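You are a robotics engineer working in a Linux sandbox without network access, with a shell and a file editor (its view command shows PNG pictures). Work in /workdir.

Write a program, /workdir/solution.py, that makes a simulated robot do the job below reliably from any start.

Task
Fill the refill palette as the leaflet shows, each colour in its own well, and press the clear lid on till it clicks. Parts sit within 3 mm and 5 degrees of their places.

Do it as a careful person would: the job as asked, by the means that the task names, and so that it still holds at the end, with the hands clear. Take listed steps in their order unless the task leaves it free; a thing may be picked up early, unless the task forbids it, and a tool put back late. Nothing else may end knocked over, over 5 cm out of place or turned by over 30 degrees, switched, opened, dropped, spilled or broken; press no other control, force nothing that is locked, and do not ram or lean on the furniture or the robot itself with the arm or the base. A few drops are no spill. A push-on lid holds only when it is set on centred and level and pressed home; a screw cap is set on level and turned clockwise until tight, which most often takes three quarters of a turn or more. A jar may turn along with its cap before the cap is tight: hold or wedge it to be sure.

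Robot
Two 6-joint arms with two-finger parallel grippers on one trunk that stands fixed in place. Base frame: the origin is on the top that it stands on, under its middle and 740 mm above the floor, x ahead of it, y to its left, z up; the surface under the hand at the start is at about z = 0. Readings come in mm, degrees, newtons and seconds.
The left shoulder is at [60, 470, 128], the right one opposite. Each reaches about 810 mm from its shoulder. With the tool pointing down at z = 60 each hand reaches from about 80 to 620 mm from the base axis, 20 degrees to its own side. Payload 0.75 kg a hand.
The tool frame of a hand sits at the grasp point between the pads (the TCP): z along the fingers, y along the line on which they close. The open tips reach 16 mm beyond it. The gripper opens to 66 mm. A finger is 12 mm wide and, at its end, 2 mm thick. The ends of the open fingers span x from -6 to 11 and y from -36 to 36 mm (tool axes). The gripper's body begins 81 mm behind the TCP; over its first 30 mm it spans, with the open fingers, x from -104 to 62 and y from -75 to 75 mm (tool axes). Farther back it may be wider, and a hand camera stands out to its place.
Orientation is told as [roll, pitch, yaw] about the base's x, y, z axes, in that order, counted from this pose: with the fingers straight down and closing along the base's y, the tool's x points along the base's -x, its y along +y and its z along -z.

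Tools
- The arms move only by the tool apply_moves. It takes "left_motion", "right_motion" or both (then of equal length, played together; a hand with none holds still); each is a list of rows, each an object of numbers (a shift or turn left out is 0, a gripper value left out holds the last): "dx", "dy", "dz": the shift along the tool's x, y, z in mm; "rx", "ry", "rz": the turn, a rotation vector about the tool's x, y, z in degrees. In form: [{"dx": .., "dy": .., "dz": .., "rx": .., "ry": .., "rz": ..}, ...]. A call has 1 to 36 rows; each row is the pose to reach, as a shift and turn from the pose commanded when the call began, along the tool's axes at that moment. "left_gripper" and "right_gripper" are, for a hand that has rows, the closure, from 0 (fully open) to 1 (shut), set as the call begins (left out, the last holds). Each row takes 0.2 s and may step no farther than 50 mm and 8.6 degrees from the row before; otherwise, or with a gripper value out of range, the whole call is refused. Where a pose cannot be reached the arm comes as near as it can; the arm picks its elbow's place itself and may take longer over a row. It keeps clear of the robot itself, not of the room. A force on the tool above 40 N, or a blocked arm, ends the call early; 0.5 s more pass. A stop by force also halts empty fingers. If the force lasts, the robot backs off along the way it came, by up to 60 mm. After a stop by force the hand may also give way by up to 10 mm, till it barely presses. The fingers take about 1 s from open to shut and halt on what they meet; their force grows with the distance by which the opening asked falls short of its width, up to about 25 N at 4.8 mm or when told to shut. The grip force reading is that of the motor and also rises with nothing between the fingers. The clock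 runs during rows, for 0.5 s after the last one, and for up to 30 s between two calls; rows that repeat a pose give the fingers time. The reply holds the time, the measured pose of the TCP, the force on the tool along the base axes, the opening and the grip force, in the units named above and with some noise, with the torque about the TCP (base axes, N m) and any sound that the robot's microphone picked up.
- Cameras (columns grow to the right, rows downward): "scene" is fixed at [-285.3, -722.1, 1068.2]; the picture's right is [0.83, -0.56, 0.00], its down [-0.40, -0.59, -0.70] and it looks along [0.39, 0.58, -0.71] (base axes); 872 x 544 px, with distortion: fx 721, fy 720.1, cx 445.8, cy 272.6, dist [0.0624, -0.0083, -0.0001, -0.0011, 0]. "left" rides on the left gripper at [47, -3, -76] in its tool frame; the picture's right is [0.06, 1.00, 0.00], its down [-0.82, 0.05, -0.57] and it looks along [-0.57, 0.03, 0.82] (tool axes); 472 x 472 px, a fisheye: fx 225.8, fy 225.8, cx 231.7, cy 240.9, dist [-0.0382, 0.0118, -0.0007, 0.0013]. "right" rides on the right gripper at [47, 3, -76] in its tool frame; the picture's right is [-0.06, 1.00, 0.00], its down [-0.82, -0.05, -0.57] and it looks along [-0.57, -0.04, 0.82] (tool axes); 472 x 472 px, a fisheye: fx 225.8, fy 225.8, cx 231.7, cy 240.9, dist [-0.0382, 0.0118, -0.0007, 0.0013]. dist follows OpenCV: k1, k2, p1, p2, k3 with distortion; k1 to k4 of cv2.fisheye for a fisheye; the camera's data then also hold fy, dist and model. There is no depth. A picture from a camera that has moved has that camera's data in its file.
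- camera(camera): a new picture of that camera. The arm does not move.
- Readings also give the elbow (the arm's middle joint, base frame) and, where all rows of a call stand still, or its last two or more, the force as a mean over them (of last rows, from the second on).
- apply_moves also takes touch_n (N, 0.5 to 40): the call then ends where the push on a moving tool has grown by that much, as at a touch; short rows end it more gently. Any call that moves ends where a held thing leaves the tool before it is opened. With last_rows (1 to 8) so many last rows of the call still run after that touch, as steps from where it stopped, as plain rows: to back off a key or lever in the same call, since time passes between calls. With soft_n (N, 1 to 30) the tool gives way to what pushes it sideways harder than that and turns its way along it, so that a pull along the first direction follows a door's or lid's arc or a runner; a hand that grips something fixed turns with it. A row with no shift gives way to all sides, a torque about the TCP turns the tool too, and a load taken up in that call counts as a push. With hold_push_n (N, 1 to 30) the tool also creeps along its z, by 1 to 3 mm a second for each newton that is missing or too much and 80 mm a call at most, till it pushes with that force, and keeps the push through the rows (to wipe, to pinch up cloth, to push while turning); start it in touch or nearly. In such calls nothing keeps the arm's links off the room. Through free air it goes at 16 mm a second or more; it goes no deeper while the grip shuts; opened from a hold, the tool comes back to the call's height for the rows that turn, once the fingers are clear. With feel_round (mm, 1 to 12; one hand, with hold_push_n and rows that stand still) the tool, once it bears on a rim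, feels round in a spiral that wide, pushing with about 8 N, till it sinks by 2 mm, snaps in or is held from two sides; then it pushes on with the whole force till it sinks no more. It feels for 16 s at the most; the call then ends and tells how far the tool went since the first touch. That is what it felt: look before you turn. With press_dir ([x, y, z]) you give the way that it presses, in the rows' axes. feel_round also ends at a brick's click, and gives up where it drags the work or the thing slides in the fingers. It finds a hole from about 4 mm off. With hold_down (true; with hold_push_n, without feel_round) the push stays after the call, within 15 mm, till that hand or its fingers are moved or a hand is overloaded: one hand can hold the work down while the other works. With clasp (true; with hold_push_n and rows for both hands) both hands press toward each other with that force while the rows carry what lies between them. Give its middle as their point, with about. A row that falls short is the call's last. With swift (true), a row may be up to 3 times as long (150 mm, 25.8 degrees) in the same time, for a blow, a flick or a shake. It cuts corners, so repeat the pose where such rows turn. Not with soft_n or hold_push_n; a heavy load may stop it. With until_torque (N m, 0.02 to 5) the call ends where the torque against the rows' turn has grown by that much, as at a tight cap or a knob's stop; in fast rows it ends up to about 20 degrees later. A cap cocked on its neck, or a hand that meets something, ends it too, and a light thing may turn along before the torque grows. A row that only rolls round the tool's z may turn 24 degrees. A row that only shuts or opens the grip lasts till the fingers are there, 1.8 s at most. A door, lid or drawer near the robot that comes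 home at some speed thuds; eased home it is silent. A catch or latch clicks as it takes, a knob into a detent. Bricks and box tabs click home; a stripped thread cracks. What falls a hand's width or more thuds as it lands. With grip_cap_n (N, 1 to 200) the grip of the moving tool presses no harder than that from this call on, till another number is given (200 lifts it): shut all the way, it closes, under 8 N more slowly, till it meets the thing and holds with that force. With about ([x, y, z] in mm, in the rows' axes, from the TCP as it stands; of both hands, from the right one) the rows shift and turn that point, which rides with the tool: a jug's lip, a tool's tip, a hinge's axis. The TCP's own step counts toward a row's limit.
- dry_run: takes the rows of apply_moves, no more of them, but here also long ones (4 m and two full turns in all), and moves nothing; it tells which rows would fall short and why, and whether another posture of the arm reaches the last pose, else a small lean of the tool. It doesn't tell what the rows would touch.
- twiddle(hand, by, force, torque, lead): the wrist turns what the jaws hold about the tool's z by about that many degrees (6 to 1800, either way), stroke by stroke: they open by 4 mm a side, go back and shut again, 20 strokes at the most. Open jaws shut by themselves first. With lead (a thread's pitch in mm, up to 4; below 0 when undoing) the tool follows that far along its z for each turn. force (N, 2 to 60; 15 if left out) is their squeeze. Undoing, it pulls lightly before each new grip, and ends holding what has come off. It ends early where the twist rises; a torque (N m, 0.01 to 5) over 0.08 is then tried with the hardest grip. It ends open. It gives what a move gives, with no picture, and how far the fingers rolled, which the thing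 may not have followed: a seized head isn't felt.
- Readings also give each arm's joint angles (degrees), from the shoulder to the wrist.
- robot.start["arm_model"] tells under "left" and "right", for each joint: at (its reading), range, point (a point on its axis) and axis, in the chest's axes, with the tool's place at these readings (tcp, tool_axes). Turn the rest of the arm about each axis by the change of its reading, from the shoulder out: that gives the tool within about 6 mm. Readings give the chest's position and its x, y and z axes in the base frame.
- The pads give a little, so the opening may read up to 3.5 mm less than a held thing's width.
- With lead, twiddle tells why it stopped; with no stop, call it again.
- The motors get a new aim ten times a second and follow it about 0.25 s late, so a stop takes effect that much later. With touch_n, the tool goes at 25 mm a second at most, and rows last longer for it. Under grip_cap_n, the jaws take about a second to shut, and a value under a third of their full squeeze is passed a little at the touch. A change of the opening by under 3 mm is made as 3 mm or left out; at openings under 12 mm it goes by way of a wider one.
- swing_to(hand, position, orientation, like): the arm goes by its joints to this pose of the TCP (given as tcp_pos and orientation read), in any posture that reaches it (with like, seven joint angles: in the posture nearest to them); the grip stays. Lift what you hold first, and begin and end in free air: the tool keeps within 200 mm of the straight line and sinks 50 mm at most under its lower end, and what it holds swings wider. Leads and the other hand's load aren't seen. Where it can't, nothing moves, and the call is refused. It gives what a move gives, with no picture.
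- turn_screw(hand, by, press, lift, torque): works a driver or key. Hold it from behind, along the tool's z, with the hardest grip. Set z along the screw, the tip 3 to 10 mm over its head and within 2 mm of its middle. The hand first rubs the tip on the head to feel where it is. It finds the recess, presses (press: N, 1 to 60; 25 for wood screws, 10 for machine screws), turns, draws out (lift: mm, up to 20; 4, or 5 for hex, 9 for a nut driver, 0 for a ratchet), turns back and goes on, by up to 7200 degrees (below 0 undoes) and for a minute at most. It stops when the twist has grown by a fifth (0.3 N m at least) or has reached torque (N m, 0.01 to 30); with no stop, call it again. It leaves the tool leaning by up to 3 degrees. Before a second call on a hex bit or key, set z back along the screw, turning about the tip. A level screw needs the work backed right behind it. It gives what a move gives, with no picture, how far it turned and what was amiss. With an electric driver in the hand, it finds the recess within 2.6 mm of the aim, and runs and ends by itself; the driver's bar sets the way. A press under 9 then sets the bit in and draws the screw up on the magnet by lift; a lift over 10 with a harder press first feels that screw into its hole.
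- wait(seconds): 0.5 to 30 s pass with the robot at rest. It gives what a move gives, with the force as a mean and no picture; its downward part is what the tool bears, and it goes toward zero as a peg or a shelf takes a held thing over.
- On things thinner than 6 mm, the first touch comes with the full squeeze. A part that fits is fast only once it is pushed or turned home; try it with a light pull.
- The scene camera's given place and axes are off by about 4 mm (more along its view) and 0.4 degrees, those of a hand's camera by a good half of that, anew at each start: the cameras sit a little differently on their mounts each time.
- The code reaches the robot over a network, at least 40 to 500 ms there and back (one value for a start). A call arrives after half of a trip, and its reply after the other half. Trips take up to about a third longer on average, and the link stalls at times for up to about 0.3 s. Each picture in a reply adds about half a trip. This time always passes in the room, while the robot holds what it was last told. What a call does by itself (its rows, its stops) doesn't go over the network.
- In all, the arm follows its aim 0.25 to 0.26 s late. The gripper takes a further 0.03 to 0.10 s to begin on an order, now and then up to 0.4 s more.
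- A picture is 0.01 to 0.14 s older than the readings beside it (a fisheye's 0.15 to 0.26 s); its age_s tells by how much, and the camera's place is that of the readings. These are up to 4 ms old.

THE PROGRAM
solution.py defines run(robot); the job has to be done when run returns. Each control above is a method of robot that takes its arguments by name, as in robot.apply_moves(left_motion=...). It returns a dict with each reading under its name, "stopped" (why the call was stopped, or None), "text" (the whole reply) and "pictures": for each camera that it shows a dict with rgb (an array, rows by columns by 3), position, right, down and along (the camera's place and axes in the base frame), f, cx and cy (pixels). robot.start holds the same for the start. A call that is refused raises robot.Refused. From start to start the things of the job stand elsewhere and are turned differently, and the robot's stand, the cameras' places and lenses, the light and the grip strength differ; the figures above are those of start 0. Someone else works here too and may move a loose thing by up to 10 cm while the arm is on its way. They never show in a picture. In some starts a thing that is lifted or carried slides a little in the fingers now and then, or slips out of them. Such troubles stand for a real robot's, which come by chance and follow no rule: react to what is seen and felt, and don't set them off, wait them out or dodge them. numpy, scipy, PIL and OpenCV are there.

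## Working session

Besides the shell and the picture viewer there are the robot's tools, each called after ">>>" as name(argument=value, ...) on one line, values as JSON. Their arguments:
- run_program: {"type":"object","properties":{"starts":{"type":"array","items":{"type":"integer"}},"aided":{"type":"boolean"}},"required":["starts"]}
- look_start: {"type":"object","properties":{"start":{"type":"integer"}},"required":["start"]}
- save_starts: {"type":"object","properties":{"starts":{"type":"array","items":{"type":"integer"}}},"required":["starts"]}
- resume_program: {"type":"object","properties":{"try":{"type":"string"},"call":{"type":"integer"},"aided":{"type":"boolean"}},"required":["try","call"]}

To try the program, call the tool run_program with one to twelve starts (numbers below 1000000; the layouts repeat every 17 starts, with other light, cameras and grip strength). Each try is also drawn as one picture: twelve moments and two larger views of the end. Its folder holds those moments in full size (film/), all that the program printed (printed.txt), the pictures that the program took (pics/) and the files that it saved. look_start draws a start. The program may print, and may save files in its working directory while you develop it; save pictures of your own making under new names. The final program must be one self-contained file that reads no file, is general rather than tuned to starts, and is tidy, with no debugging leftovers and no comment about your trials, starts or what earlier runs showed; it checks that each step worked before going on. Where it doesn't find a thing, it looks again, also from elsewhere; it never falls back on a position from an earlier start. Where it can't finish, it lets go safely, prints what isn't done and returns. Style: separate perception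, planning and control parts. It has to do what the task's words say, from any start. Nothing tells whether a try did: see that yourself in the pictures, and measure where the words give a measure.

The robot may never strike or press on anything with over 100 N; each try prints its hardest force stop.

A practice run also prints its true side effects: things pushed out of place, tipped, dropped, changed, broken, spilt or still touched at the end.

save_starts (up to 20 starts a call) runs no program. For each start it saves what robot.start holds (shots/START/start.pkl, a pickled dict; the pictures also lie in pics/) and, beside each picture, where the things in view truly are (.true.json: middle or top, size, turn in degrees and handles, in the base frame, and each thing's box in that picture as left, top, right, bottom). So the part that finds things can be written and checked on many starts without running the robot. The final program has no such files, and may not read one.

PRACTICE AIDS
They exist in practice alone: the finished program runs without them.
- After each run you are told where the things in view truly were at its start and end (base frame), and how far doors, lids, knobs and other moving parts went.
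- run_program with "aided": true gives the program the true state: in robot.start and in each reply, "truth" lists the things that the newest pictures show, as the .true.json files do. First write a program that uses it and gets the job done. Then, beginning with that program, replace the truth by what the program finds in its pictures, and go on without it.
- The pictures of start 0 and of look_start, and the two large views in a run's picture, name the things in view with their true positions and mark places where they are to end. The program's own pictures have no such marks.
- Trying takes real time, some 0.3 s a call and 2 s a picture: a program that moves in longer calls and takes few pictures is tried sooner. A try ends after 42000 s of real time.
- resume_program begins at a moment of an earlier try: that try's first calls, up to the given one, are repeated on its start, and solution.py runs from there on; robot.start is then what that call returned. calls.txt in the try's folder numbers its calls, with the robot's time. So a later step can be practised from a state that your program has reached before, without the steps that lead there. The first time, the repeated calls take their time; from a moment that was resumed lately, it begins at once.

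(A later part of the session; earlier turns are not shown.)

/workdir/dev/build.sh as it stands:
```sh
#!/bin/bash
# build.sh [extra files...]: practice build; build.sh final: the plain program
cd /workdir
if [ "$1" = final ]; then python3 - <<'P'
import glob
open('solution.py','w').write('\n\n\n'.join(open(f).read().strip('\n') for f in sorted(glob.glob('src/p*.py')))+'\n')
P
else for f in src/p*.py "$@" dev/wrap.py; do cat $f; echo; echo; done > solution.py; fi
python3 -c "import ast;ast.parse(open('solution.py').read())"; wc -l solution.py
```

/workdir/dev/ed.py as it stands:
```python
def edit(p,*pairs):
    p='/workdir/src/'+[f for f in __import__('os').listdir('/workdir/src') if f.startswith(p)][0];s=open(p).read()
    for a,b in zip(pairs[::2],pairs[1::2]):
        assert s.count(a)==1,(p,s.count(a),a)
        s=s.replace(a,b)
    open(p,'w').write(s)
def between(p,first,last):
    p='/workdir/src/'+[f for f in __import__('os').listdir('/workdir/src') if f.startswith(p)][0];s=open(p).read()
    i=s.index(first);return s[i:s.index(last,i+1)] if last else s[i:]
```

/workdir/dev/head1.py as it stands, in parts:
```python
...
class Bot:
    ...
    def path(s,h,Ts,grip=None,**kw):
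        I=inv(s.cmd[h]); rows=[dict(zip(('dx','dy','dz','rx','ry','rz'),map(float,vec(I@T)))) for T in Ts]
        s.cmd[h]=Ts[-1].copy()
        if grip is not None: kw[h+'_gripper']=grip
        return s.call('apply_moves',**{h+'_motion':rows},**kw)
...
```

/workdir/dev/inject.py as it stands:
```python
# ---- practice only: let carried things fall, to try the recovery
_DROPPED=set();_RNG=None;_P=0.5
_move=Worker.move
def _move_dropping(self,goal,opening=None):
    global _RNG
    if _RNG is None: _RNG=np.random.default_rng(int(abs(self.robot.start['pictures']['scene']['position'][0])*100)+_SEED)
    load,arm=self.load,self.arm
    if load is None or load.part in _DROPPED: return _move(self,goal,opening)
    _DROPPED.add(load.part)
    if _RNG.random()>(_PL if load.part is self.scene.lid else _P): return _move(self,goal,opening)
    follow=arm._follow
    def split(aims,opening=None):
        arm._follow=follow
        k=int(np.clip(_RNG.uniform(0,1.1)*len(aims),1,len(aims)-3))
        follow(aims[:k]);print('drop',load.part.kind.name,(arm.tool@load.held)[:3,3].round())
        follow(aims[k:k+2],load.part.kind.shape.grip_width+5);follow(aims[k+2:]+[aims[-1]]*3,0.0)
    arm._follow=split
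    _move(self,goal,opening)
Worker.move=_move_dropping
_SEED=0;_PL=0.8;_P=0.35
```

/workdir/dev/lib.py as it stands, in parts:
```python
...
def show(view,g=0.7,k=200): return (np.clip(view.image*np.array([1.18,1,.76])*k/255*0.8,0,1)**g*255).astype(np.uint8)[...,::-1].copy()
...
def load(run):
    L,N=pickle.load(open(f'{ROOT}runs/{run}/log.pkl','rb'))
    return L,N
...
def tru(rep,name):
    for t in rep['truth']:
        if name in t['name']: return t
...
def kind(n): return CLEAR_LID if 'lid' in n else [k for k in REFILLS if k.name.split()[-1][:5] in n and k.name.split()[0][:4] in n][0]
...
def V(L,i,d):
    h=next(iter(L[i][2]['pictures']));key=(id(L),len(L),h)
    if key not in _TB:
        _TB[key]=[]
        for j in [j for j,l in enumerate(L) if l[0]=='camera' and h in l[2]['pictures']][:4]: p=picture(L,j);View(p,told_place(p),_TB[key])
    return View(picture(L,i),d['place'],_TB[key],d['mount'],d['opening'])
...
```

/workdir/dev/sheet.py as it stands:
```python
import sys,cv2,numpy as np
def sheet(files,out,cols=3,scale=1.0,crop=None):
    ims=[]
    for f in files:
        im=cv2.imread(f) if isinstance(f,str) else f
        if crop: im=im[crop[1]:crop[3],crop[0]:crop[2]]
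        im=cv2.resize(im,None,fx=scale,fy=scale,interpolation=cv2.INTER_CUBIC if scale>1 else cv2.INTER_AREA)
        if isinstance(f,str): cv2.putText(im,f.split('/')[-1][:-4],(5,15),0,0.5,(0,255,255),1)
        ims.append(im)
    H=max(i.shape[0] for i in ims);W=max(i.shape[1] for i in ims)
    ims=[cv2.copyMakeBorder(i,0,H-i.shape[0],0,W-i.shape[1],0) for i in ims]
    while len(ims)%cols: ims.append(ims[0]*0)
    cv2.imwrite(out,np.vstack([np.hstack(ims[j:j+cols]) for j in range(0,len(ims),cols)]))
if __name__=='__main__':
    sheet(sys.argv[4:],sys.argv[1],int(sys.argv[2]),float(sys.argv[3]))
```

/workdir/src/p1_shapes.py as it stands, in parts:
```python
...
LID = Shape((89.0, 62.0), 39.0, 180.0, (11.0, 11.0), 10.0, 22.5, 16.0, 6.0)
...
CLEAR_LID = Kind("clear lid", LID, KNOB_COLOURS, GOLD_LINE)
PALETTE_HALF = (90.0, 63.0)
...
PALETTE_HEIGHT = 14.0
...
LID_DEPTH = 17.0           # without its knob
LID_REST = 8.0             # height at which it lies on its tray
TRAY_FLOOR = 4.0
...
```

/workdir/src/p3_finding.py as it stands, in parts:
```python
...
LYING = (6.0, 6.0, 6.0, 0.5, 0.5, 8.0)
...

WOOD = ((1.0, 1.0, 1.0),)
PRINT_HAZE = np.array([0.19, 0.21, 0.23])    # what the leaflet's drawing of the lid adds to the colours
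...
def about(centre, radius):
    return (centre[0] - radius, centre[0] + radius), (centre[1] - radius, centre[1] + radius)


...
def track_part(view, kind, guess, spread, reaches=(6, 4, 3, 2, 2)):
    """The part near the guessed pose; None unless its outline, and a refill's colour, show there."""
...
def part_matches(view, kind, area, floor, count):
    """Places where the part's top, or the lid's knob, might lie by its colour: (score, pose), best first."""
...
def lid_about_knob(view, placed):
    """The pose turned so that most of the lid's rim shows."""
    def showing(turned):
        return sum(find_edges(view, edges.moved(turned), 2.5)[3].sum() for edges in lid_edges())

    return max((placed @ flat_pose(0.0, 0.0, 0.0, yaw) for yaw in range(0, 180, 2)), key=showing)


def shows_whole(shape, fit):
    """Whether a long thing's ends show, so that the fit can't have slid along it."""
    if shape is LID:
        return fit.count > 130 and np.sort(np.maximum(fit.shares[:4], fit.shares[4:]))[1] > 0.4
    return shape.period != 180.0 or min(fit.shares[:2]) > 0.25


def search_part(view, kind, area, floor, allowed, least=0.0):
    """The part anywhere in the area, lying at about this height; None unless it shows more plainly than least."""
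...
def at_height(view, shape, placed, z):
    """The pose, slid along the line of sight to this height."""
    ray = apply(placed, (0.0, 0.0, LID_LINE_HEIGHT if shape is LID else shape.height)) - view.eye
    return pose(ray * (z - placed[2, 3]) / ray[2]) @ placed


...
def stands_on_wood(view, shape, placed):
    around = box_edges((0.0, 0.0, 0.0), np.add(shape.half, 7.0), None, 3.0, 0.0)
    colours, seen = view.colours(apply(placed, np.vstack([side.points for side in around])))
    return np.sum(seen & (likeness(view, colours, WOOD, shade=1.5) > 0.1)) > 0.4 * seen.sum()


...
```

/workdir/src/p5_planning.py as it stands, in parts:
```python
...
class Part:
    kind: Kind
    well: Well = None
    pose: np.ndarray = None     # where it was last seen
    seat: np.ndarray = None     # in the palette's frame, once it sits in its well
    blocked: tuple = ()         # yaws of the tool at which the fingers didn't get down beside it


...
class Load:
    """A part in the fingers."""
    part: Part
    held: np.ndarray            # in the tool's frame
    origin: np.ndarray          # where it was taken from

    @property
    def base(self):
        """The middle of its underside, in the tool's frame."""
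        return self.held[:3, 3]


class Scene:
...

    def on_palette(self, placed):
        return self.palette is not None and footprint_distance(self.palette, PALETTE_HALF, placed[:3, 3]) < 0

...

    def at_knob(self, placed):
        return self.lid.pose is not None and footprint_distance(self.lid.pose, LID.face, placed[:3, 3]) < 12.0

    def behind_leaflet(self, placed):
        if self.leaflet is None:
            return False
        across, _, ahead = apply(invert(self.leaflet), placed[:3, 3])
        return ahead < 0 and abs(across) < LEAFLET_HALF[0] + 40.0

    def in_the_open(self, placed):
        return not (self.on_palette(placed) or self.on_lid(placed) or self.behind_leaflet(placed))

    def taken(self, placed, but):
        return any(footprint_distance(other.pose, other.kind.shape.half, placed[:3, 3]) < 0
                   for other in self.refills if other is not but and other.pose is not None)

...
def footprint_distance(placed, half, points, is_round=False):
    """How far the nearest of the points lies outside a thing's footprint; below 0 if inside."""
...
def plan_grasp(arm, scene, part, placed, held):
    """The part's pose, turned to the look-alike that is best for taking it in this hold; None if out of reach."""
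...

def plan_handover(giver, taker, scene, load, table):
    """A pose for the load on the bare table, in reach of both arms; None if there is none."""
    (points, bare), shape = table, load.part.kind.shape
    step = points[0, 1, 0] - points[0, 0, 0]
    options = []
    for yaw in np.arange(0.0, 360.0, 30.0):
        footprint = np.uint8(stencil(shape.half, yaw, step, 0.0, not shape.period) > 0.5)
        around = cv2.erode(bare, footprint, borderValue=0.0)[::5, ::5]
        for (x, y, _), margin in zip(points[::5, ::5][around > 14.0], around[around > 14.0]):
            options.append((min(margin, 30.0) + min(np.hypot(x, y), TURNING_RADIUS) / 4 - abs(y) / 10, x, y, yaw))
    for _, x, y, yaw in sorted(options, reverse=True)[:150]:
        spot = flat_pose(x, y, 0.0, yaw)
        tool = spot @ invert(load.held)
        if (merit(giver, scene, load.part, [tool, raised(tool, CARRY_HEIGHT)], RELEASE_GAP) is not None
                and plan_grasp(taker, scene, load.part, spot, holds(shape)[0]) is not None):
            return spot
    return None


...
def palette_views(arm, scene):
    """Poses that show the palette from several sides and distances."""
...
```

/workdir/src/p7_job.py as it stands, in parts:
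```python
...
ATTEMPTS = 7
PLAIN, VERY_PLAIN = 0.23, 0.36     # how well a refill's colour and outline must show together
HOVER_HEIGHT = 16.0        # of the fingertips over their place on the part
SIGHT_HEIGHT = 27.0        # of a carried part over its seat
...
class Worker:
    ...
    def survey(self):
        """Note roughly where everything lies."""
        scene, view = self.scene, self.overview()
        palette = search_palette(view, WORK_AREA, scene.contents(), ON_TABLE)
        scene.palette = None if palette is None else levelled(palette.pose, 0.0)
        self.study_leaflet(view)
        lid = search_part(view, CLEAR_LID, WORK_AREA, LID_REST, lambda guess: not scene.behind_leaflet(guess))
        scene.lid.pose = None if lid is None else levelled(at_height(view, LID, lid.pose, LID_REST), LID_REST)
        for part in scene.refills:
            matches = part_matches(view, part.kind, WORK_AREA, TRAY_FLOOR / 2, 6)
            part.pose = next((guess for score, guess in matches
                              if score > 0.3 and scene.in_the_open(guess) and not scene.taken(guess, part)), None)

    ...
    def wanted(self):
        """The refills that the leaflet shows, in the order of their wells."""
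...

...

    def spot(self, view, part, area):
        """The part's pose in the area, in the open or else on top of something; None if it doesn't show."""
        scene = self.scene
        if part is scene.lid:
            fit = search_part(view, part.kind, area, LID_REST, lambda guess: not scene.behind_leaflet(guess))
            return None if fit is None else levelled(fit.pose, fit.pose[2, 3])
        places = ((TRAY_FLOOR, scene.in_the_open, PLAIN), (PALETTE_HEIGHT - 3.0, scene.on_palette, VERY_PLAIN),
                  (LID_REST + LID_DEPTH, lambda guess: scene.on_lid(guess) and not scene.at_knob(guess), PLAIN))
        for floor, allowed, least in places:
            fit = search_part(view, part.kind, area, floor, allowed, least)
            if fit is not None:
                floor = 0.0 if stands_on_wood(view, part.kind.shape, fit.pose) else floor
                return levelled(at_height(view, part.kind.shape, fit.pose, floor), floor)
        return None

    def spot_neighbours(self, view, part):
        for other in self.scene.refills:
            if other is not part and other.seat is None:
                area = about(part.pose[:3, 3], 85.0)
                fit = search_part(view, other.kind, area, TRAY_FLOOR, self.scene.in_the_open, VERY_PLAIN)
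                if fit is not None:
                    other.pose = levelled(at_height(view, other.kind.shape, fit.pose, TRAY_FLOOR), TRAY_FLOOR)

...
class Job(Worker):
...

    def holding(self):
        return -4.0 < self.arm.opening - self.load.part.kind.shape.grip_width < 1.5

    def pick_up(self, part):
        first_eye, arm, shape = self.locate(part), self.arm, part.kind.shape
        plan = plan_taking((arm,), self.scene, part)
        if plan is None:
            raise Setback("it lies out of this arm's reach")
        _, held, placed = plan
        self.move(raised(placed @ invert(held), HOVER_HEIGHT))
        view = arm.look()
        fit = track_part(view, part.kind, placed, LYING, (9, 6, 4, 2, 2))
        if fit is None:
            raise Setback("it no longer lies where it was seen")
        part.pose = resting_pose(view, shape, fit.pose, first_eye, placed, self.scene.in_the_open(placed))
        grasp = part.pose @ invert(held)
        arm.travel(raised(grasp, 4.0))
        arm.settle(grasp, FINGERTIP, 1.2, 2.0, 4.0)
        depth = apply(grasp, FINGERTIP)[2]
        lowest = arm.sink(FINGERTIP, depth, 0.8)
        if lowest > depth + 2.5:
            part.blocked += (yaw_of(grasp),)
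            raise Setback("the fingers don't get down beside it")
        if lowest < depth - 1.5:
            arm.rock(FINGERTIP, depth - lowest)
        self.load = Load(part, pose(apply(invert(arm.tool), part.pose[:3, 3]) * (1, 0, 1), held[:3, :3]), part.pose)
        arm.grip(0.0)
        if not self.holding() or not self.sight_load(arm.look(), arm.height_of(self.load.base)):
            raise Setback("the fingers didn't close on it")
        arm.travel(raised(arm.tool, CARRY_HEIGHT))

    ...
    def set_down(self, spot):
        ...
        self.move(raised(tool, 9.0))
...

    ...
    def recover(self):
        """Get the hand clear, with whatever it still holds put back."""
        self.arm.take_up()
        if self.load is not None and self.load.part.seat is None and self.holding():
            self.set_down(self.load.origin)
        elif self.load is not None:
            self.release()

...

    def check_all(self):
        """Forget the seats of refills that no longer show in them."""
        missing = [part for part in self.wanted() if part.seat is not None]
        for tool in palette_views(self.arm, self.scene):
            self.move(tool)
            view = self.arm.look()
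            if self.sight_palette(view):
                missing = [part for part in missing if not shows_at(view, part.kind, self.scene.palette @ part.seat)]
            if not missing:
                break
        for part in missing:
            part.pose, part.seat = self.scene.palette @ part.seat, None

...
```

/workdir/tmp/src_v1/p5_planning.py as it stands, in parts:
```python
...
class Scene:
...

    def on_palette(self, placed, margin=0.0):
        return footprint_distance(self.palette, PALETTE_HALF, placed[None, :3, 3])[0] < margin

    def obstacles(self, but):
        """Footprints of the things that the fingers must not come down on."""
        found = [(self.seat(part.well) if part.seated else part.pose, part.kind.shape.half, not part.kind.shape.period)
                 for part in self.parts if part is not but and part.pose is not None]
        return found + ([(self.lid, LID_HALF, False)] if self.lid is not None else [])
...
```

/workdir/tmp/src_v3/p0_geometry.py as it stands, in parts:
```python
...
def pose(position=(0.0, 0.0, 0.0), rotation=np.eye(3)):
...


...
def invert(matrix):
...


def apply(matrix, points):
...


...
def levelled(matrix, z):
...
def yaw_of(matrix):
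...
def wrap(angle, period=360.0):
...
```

View /tmp/a.png

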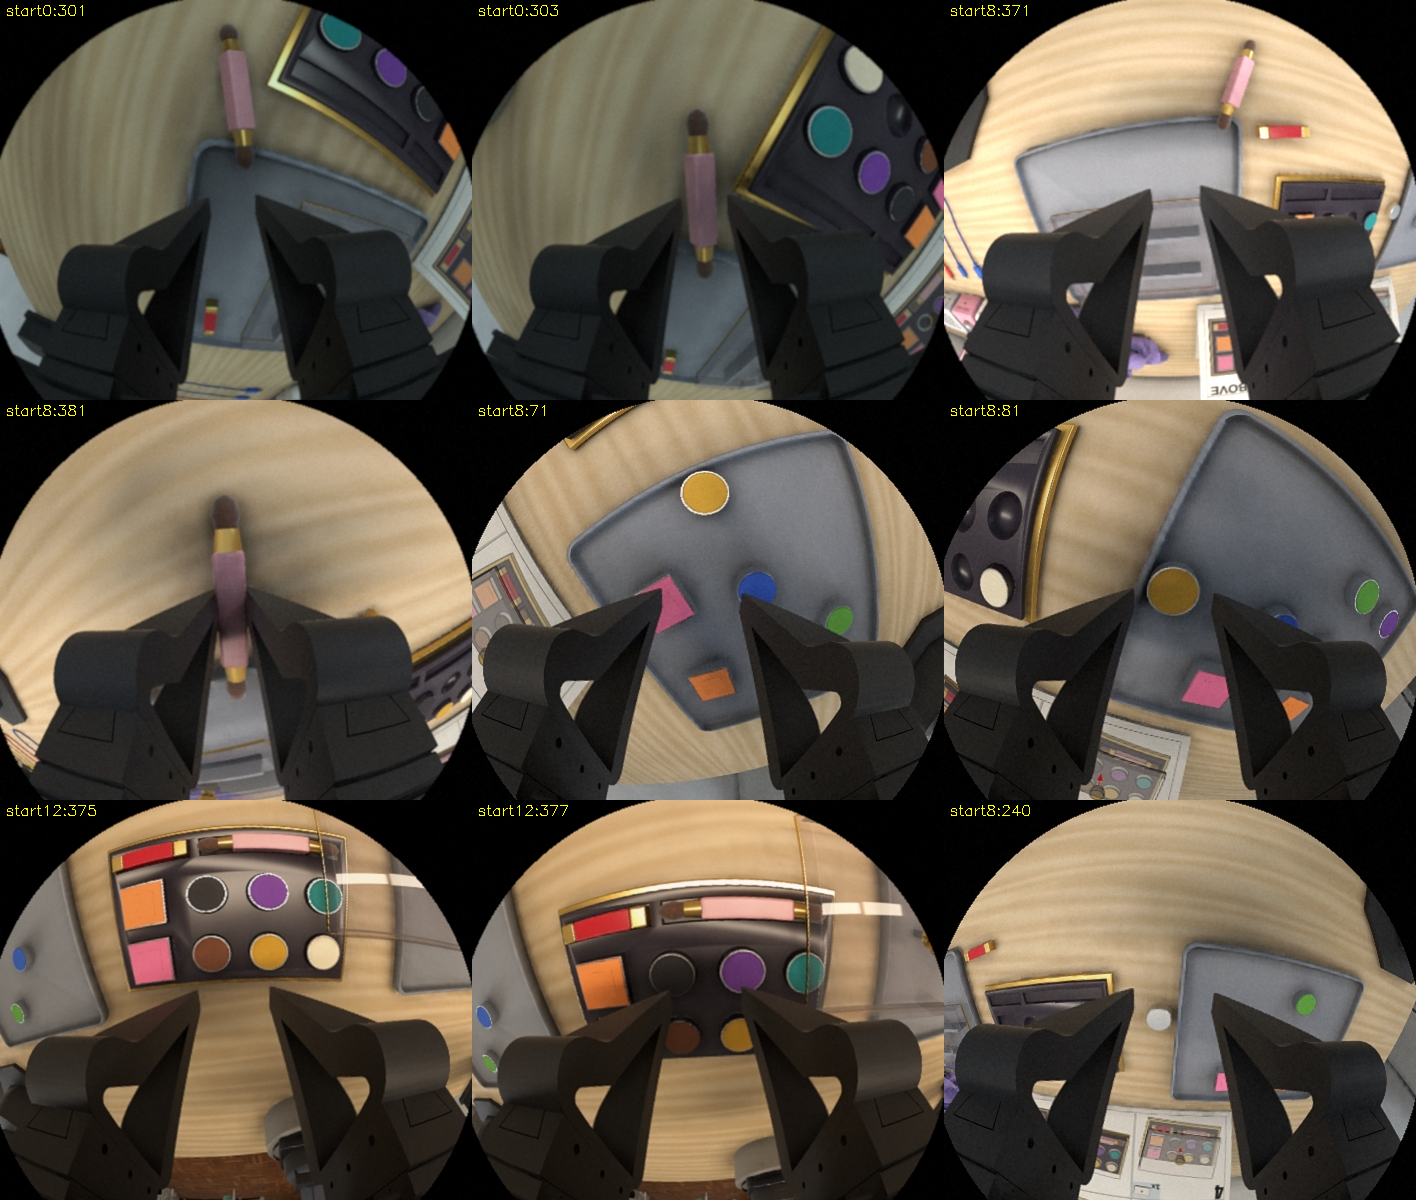

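```bash
cd /workdir; python3 dev/sm.py 023_start8 65 125 -v | grep "sink\|resting\|look"| cut -c1-120;  python3 dev/sm.py 023_start12 358 400 -v | grep "lid" | cut -c1-150 | head -40; python3 - <<'E'
import sys;sys.path.insert(0,'/workdir/dev')
from lib import *
L,N=load('023_start0')
print([(j,L[j][2]['left_opening'],L[j][2]['right_opening']) for j in (307,322,332,342,353)])
E
```

```text
  67     0 look left (352.6 88.9 107.6 y51.5 t0.3) op 36.0
  69     0 look left (353.1 88.9 128.8 y51.5 t0.1) op 36.0
  71     0 look left (314.8 241.0 69.4 y60.1 t0.3) op 36.0
  73     0 look left (291.5 198.1 43.3 y60.1 t0.0) op 36.0
  73     0 resting_pose (289.0 193.7 4.0 y60.0 t0.0)
  76   162 sink left 4.0 at [290.83 192.09  14.02] calls 2
  79     0 look left (335.2 210.8 71.5 y19.8 t0.3) op 36.0
  81     0 look left (292.5 194.6 43.4 y19.7 t0.1) op 36.0
  81     0 resting_pose (289.3 193.4 4.2 y20.0 t0.0)
  84   176 sink left 3.9 at [289.72 193.03  14.22] calls 2
  87     0 look left (336.0 176.6 72.2 y-19.9 t0.4) op 36.0
  89     0 look left (293.1 193.4 43.0 y-19.7 t0.1) op 36.0
  89     0 resting_pose (289.3 193.7 4.2 y-20.0 t0.0)
  92   189 sink left 3.7 at [289.88 193.56  13.82] calls 2
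  95     0 look left (313.8 150.4 72.0 y-60.1 t0.3) op 36.0
  97     0 look left (291.2 192.3 43.0 y-59.9 t0.3) op 36.0
  97     0 resting_pose (289.5 193.7 4.2 y-60.0 t0.0)
 101   204 sink left 3.9 at [289.79 192.35  14.17] calls 2
 104     0 look left (313.8 150.4 71.8 y-59.9 t0.2) op 36.0
 106     0 look left (291.2 191.6 41.5 y-59.8 t0.3) op 36.0
 106     0 resting_pose (289.4 193.5 4.1 y-60.0 t0.0)
 111   219 sink left 4.0 at [290.3  192.37  14.15] calls 2
 114     0 look left (280.3 144.7 72.5 y-100.1 t0.2) op 36.0
 116     0 look left (289.9 191.1 42.9 y-99.9 t0.2) op 36.0
 116     0 resting_pose (289.3 193.5 4.2 y-100.0 t0.0)
 121   235 sink left 0.6 at [288.93 193.51  10.85] calls 1
 123     0 look left (288.5 190.3 28.4 y-99.7 t0.1) op 24.5
 368     0 put_in_place {'part': 'clear lid'}
 371     0 track_part clear lid (219.8 -0.6 8.0 y112.0 t0.0) -> None
 371     0 track_part clear lid (275.3 -77.1 8.0 y166.0 t0.0) -> None
 371     0 track_part clear lid (272.3 -48.6 8.0 y106.0 t0.0) -> None
 371     0 track_part clear lid (272.3 -30.6 8.0 y168.0 t0.0) -> None
 371     0 track_part clear lid (266.3 11.4 8.0 y96.0 t0.0) -> None
 371     0 track_part clear lid (266.3 -20.1 8.0 y2.0 t0.0) -> None
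 371     0 track_part clear lid (264.8 47.4 8.0 y86.0 t0.0) -> None
 371     0 track_part clear lid (273.8 -60.6 8.0 y106.0 t0.0) -> None
 371     0 search_part clear lid floor 8 None
 373     0 track_part clear lid (219.9 -1.7 8.0 y88.0 t0.0) -> None
 373     0 track_part clear lid (272.4 -49.7 8.0 y104.0 t0.0) -> None
 373     0 track_part clear lid (272.4 -31.7 8.0 y170.0 t0.0) -> None
 373     0 track_part clear lid (266.4 11.8 8.0 y96.0 t0.0) -> None
 373     0 track_part clear lid (266.4 -21.2 8.0 y-0.0 t0.0) -> None
 373     0 track_part clear lid (273.9 -78.2 8.0 y8.0 t0.0) -> None
 373     0 track_part clear lid (263.4 47.8 8.0 y86.0 t0.0) -> (259.7 49.1 9.4 y83.4 t0.3) n201 s0.53
 373     0 track_part clear lid (279.9 -100.7 8.0 y96.0 t0.0) -> None
 373     0 search_part clear lid floor 8 (259.7 49.1 9.4 y83.4 t0.3) n201 s0.53
 375     0 track_part clear lid (277.2 -68.4 8.0 y96.0 t0.0) -> None
 375     0 track_part clear lid (221.7 0.6 8.0 y110.0 t0.0) -> None
 375     0 track_part clear lid (269.7 -38.4 8.0 y102.0 t0.0) -> None
 375     0 track_part clear lid (266.7 -21.9 8.0 y4.0 t0.0) -> None
 375     0 track_part clear lid (266.7 12.6 8.0 y98.0 t0.0) -> None
 375     0 track_part clear lid (224.7 33.6 8.0 y172.0 t0.0) -> (224.7 34.6 15.5 y174.0 t0.5) n130 s0.46
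 375     0 track_part clear lid (272.7 45.6 8.0 y86.0 t0.0) -> None
 375     0 track_part clear lid (260.7 47.1 8.0 y84.0 t0.0) -> (259.5 48.3 8.7 y83.5 t0.3) n175 s0.47
 375     0 search_part clear lid floor 8 (259.5 48.3 8.7 y83.5 t0.3) n175 s0.47
 377     0 track_part clear lid (259.5 48.3 8.7 y-96.5 t0.0) -> None
 384     0 put_in_place {'part': 'clear lid'}
 386     0 track_part clear lid (278.5 -66.2 8.0 y96.0 t0.0) -> None
 386     0 track_part clear lid (274.0 -24.2 8.0 y178.0 t0.0) -> None
 386     0 track_part clear lid (274.0 -36.2 8.0 y164.0 t0.0) -> None
 386     0 track_part clear lid (386.5 61.3 8.0 y174.0 t0.0) -> None
 386     0 track_part clear lid (242.5 164.8 8.0 y22.0 t0.0) -> None
 386     0 track_part clear lid (226.0 34.3 8.0 y4.0 t0.0) -> None
 386     0 track_part clear lid (223.0 1.3 8.0 y172.0 t0.0) -> None
 386     0 track_part clear lid (277.0 -78.2 8.0 y98.0 t0.0) -> None
 386     0 search_part clear lid floor 8 None
 388     0 track_part clear lid (292.7 -117.5 8.0 y106.0 t0.0) -> None
[(307, 22.0, 15.1), (322, 22.0, 15.1), (332, 22.0, 15.4), (342, 22.0, 14.8), (353, 22.0, 14.8)]
```

```bash
cd /workdir; cat > dev/z12.py <<'E'
"""True slides in the fingers between the pick-up picture and the following ones."""
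import sys,glob;sys.path.insert(0,'/workdir/dev')
from lib import *
R=[]
for run in sys.argv[1:]:
    L,N=load(run);looks={i:d for i,t,d in N if t=='look'}
    if 'truth' not in L[0][2]: continue
    for k,(i,t,d) in enumerate(N):
        if t!='pick_up': continue
        nm=d['part'];c0=max(c for c in looks if c<=i)
        def rel(c):
            x=[t for t in L[c][2]['truth'] if nm.split()[-1][:5] in t['name'] and nm.split()[0][:4] in t['name']]
            return (np.r_[apply(invert(looks[c]['tool']),x[0]['centre']),x[0]['tilt']]) if x else None
        end=next((j for j,t2,e in N[k+1:] if t2 in('sink','recover','put_in_place')),1e9)
        cs=[c for c in looks if i<c<=end];a=rel(c0);b=[rel(c) for c in cs];b=[x for x in b if x is not None]
        if a is None or not b: continue
        s=np.array(b)-a;R.append(s[-1])
        if s[:,2].max()>2.2 or np.abs(s[:,3]).max()>3: print(run,c0,nm,'depth %.1f'%(17.4-a[2]+kind(nm).shape.height/2),'dz',s[:,2].round(1),'dx',s[:,0].round(1),'tilt',s[:,3])
print(len(R),np.mean(R,0),np.std(R,0))
E
python3 dev/z12.py $(ls runs | grep -E "^0(16|2[012])_")
```

```text
020_start16 134 teal eyeshadow depth 6.7 dz [3.1 2.9] dx [8.2 8.1] tilt [3. 2.]
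020_start2 351 brush depth 5.7 dz [2.4 2.1] dx [-1.4 -1.2] tilt [1. 1.]
020_start4 33 cream eyeshadow depth 7.5 dz [2.3 1.9] dx [3.7 3.6] tilt [0. 1.]
020_start4 318 clear lid depth 16.0 dz [4.9] dx [-2.5] tilt [0.]
020_start5 237 orange blusher depth 7.3 dz [2.6 1.9] dx [-0.3 -0.3] tilt [0. 0.]
020_start8 363 clear lid depth 16.5 dz [2.4] dx [-1.5] tilt [0.]
020_start9 309 orange blusher depth 5.5 dz [3.1 2.4] dx [0.3 1.2] tilt [1. 1.]
020_start9 347 brush depth 6.5 dz [2.  1.9 2.6] dx [-7.3 -7.5 -7.1] tilt [1. 0. 0.]
021_start100 95 brown eyeshadow depth 8.1 dz [2.3 2.4] dx [0.5 0.5] tilt [0. 1.]
021_start100 211 pink blusher depth 7.0 dz [2.2 2.1] dx [-0.6 -1.1] tilt [2. 1.]
021_start100 242 orange blusher depth 6.9 dz [2.8 3.4] dx [-1.5 -1.4] tilt [0. 1.]
021_start102 174 purple eyeshadow depth 7.9 dz [2.4 1.3] dx [-6.3 -6.3] tilt [0. 1.]
021_start103 233 orange blusher depth 6.0 dz [3.3 3.9] dx [-0.6 -1.2] tilt [2. 1.]
021_start104 40 cream eyeshadow depth 6.4 dz [0.7 2.7] dx [-1.1 -1.6] tilt [0. 1.]
021_start104 230 pink blusher depth 7.9 dz [2.6 2.8] dx [-0.2 -0.5] tilt [0. 1.]
021_start104 356 clear lid depth 16.6 dz [3.1] dx [0.8] tilt [1.]
021_start110 391 orange blusher depth 6.6 dz [3.1 2.1] dx [1.6 2.2] tilt [1. 1.]
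022_start14 33 cream eyeshadow depth 7.1 dz [2.4 1.3] dx [-3.4 -3.9] tilt [1. 0.]
022_start31 166 black eyeshadow depth 6.9 dz [4.2 4.3] dx [6.9 7. ] tilt [0. 1.]
022_start47 201 pink blusher depth 8.0 dz [4.4 4. ] dx [-3.7 -3.6] tilt [2. 1.]
022_start48 157 black eyeshadow depth 7.7 dz [2.9 3.1] dx [-0.4 -0.7] tilt [0. 2.]
022_start7 222 orange blusher depth 7.5 dz [1.8 2.4] dx [0.6 1.2] tilt [1. 1.]
461 [ 0.33 -0.22  0.6   0.87] [3.31 3.67 1.   0.52]
```

```bash
cd /workdir; cat > dev/z13.py <<'E'
"""Scores of true and false lid candidates in hand views."""
import sys;sys.path.insert(0,'/workdir/dev')
from lib import *
for run in sys.argv[1:]:
    L,N=load(run);out={'T':[],'F':[]};k0=max(i for i,t,d in N if t=='put_in_place' and 'gloss' in d['part'])
    held=False;n=0
    for i,t,d in N:
        if t!='look' or i<k0+15 or (d['opening']<23 and d['opening']>20.5 and 0): continue
        n+=1
        if n>14: break
        v=V(L,i,d);T=tru(L[i][2],'clear palette lid')
        for floor in (8.,21.):
            for score,g in part_matches(v,CLEAR_LID,about(v.eye,200.),floor,8):
                f=track_part(v,CLEAR_LID,lid_about_knob(v,g),LYING,(5,4,3,2,2))
                if f and shows_whole(LID,f):
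                    ok=T and np.hypot(*(f.pose[:2,3]-T['centre'][:2]))<14 and abs(wrap(yaw_of(f.pose)-T['yaw'],180))<6
                    out['T' if ok else 'F'].append('%d/f%d z%.0f(%s) %.2fx%.2f'%(i,floor,f.pose[2,3],T and T['centre'][2]-19.5,score,f.whole))
    print(run);[print(' ',k,'; '.join(v)) for k,v in out.items()]
E
time python3 dev/z13.py 023_start12 023_start9 023_start2 022_start3
```

```text
023_start12
  T 348/f8 z8(8.5) 0.54x0.62; 350/f8 z8(8.5) 0.61x0.53; 354/f8 z9(8.5) 0.45x0.55
  F 
023_start9
  T 394/f8 z8(8.5) 0.55x0.66; 394/f21 z17(8.5) 0.48x0.39; 396/f8 z8(8.5) 0.57x0.48; 401/f8 z9(8.5) 0.30x0.48; 410/f21 z22(13.5) 0.67x0.39
  F 390/f8 z9(8.5) 0.37x0.35
023_start2
  T 367/f8 z9(8.5) 0.49x0.77; 369/f8 z9(8.5) 0.72x0.48; 375/f8 z10(8.5) 0.43x0.39; 375/f21 z21(8.5) 0.24x0.36
  F 
022_start3
  T 337/f8 z8(8.5) 0.38x0.54; 339/f8 z8(8.5) 0.62x0.41; 344/f8 z9(8.5) 0.50x0.40
  F 337/f8 z8(8.5) 0.20x0.36; 344/f21 z20(8.5) 0.26x0.41
real	4m0.207s
user	3m59.093s
sys	0m0.238s
```

```bash
cd /workdir; python3 - <<'E'
import sys;sys.path.insert(0,'dev')
from ed import *
edit('p5','''    blocked: tuple = ()         # yaws of the tool at which the fingers didn't get down beside it
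''','''    origins: tuple = ()         # where it has been taken from
    blocked: tuple = ()         # yaws of the tool at which the fingers didn't get down beside it
''',
'''    origin: np.ndarray          # where it was taken from
''','',
between('p5','    def on_palette','    def at_knob'),'''    def on_palette(self, placed, margin=0.0):
        return self.palette is not None and footprint_distance(self.palette, PALETTE_HALF, placed[:3, 3]) < margin

    def on_lid(self, placed, margin=0.0):
        return self.lid.pose is not None and footprint_distance(self.lid.pose, LID.half, placed[:3, 3]) < margin

''',
between('p5','    def in_the_open','    def taken'),'''    def beside_palette(self, placed):
        return not (self.on_palette(placed) or self.behind_leaflet(placed))

    def in_the_open(self, placed):
        return self.beside_palette(placed) and not self.on_lid(placed)

    def resting_places(self, part):
        """Where the part may lie, the likeliest first: the floor's height, a test of a pose, how plainly it must show."""
        if part is self.lid:
            return ((LID_REST, self.beside_palette, 0.0),
                    (PALETTE_HEIGHT + 7.0, lambda placed: self.on_palette(placed, LID.half[0]), FAINT),
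                    (PALETTE_HEIGHT - 2.0, self.on_palette, FAINT))
        return ((TRAY_FLOOR, self.in_the_open, PLAIN), (PALETTE_HEIGHT - 3.0, self.on_palette, VERY_PLAIN),
                (LID_REST + LID_DEPTH, lambda placed: self.on_lid(placed) and not self.at_knob(placed), PLAIN))

''',
'''def plan_handover(''','''def plan_putting_back(arm, scene, load):
    """The first place that the load was taken from which is free and in reach."""
    part = load.part
    spots = (plan_grasp(arm, scene, part, origin, load.held) for origin in part.origins if not scene.taken(origin, part))
    return next((spot for spot in spots if spot is not None), part.origins[-1])


def plan_handover(''')
edit('p3','''WOOD = ((1.0''','''FAINT, PLAIN, VERY_PLAIN = 0.16, 0.23, 0.36  # how well a part's colour and outline show together

WOOD = ((1.0''')
edit('p7',"PLAIN, VERY_PLAIN = 0.23, 0.36     # how well a refill's colour and outline must show together\n",'',
'LID_REST, lambda guess: not scene.behind_leaflet(guess))\n        scene.lid.pose','LID_REST, scene.beside_palette)\n        scene.lid.pose',
between('p7','    def spot(self','    def spot_neighbours'),'''    def spot(self, view, part, area):
        """The part's pose in the area; None if it doesn't show."""
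        shape = part.kind.shape
        for floor, allowed, least in self.scene.resting_places(part):
            fit = search_part(view, part.kind, area, floor, allowed, least)
            if fit is not None:
                height = fit.pose[2, 3] if shape is LID else 0.0 if stands_on_wood(view, shape, fit.pose) else floor
                return levelled(at_height(view, shape, fit.pose, height), height)
        return None

''',
between('p7','    def holding','    def pick_up'),'''    def holding(self, even_askew=False):
        width = self.load.part.kind.shape.grip_width
        return width - 4.0 < self.arm.opening < (np.hypot(width, 12.0) - 1.0 if even_askew else width + 1.5)

''',
'held[:3, :3]), part.pose)\n','held[:3, :3]))\n        part.origins += (part.pose,)\n',
'''self.load.part.seat is None and self.holding():
            self.set_down(self.load.origin)''','''self.load.part.seat is None and self.holding(even_askew=True):
            self.set_down(plan_putting_back(self.arm, self.scene, self.load))''',
between('p7','    def check_all','        for tool in palette_views(self.arm'),'''    def check_all(self):
        """Forget the seats of refills that no longer show in them, though the lid doesn't cover them."""
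        missing = [part for part in self.wanted()
                   if part.seat is not None and not self.scene.on_lid(self.scene.palette @ part.seat, 25.0)]
''')
E
sed -i 's/^_SEED=0.*/_SEED=0;_PL=0.8;_P=0.35/' dev/inject.py; dev/build.sh dev/inject.py
```

```text
1994 solution.py
```

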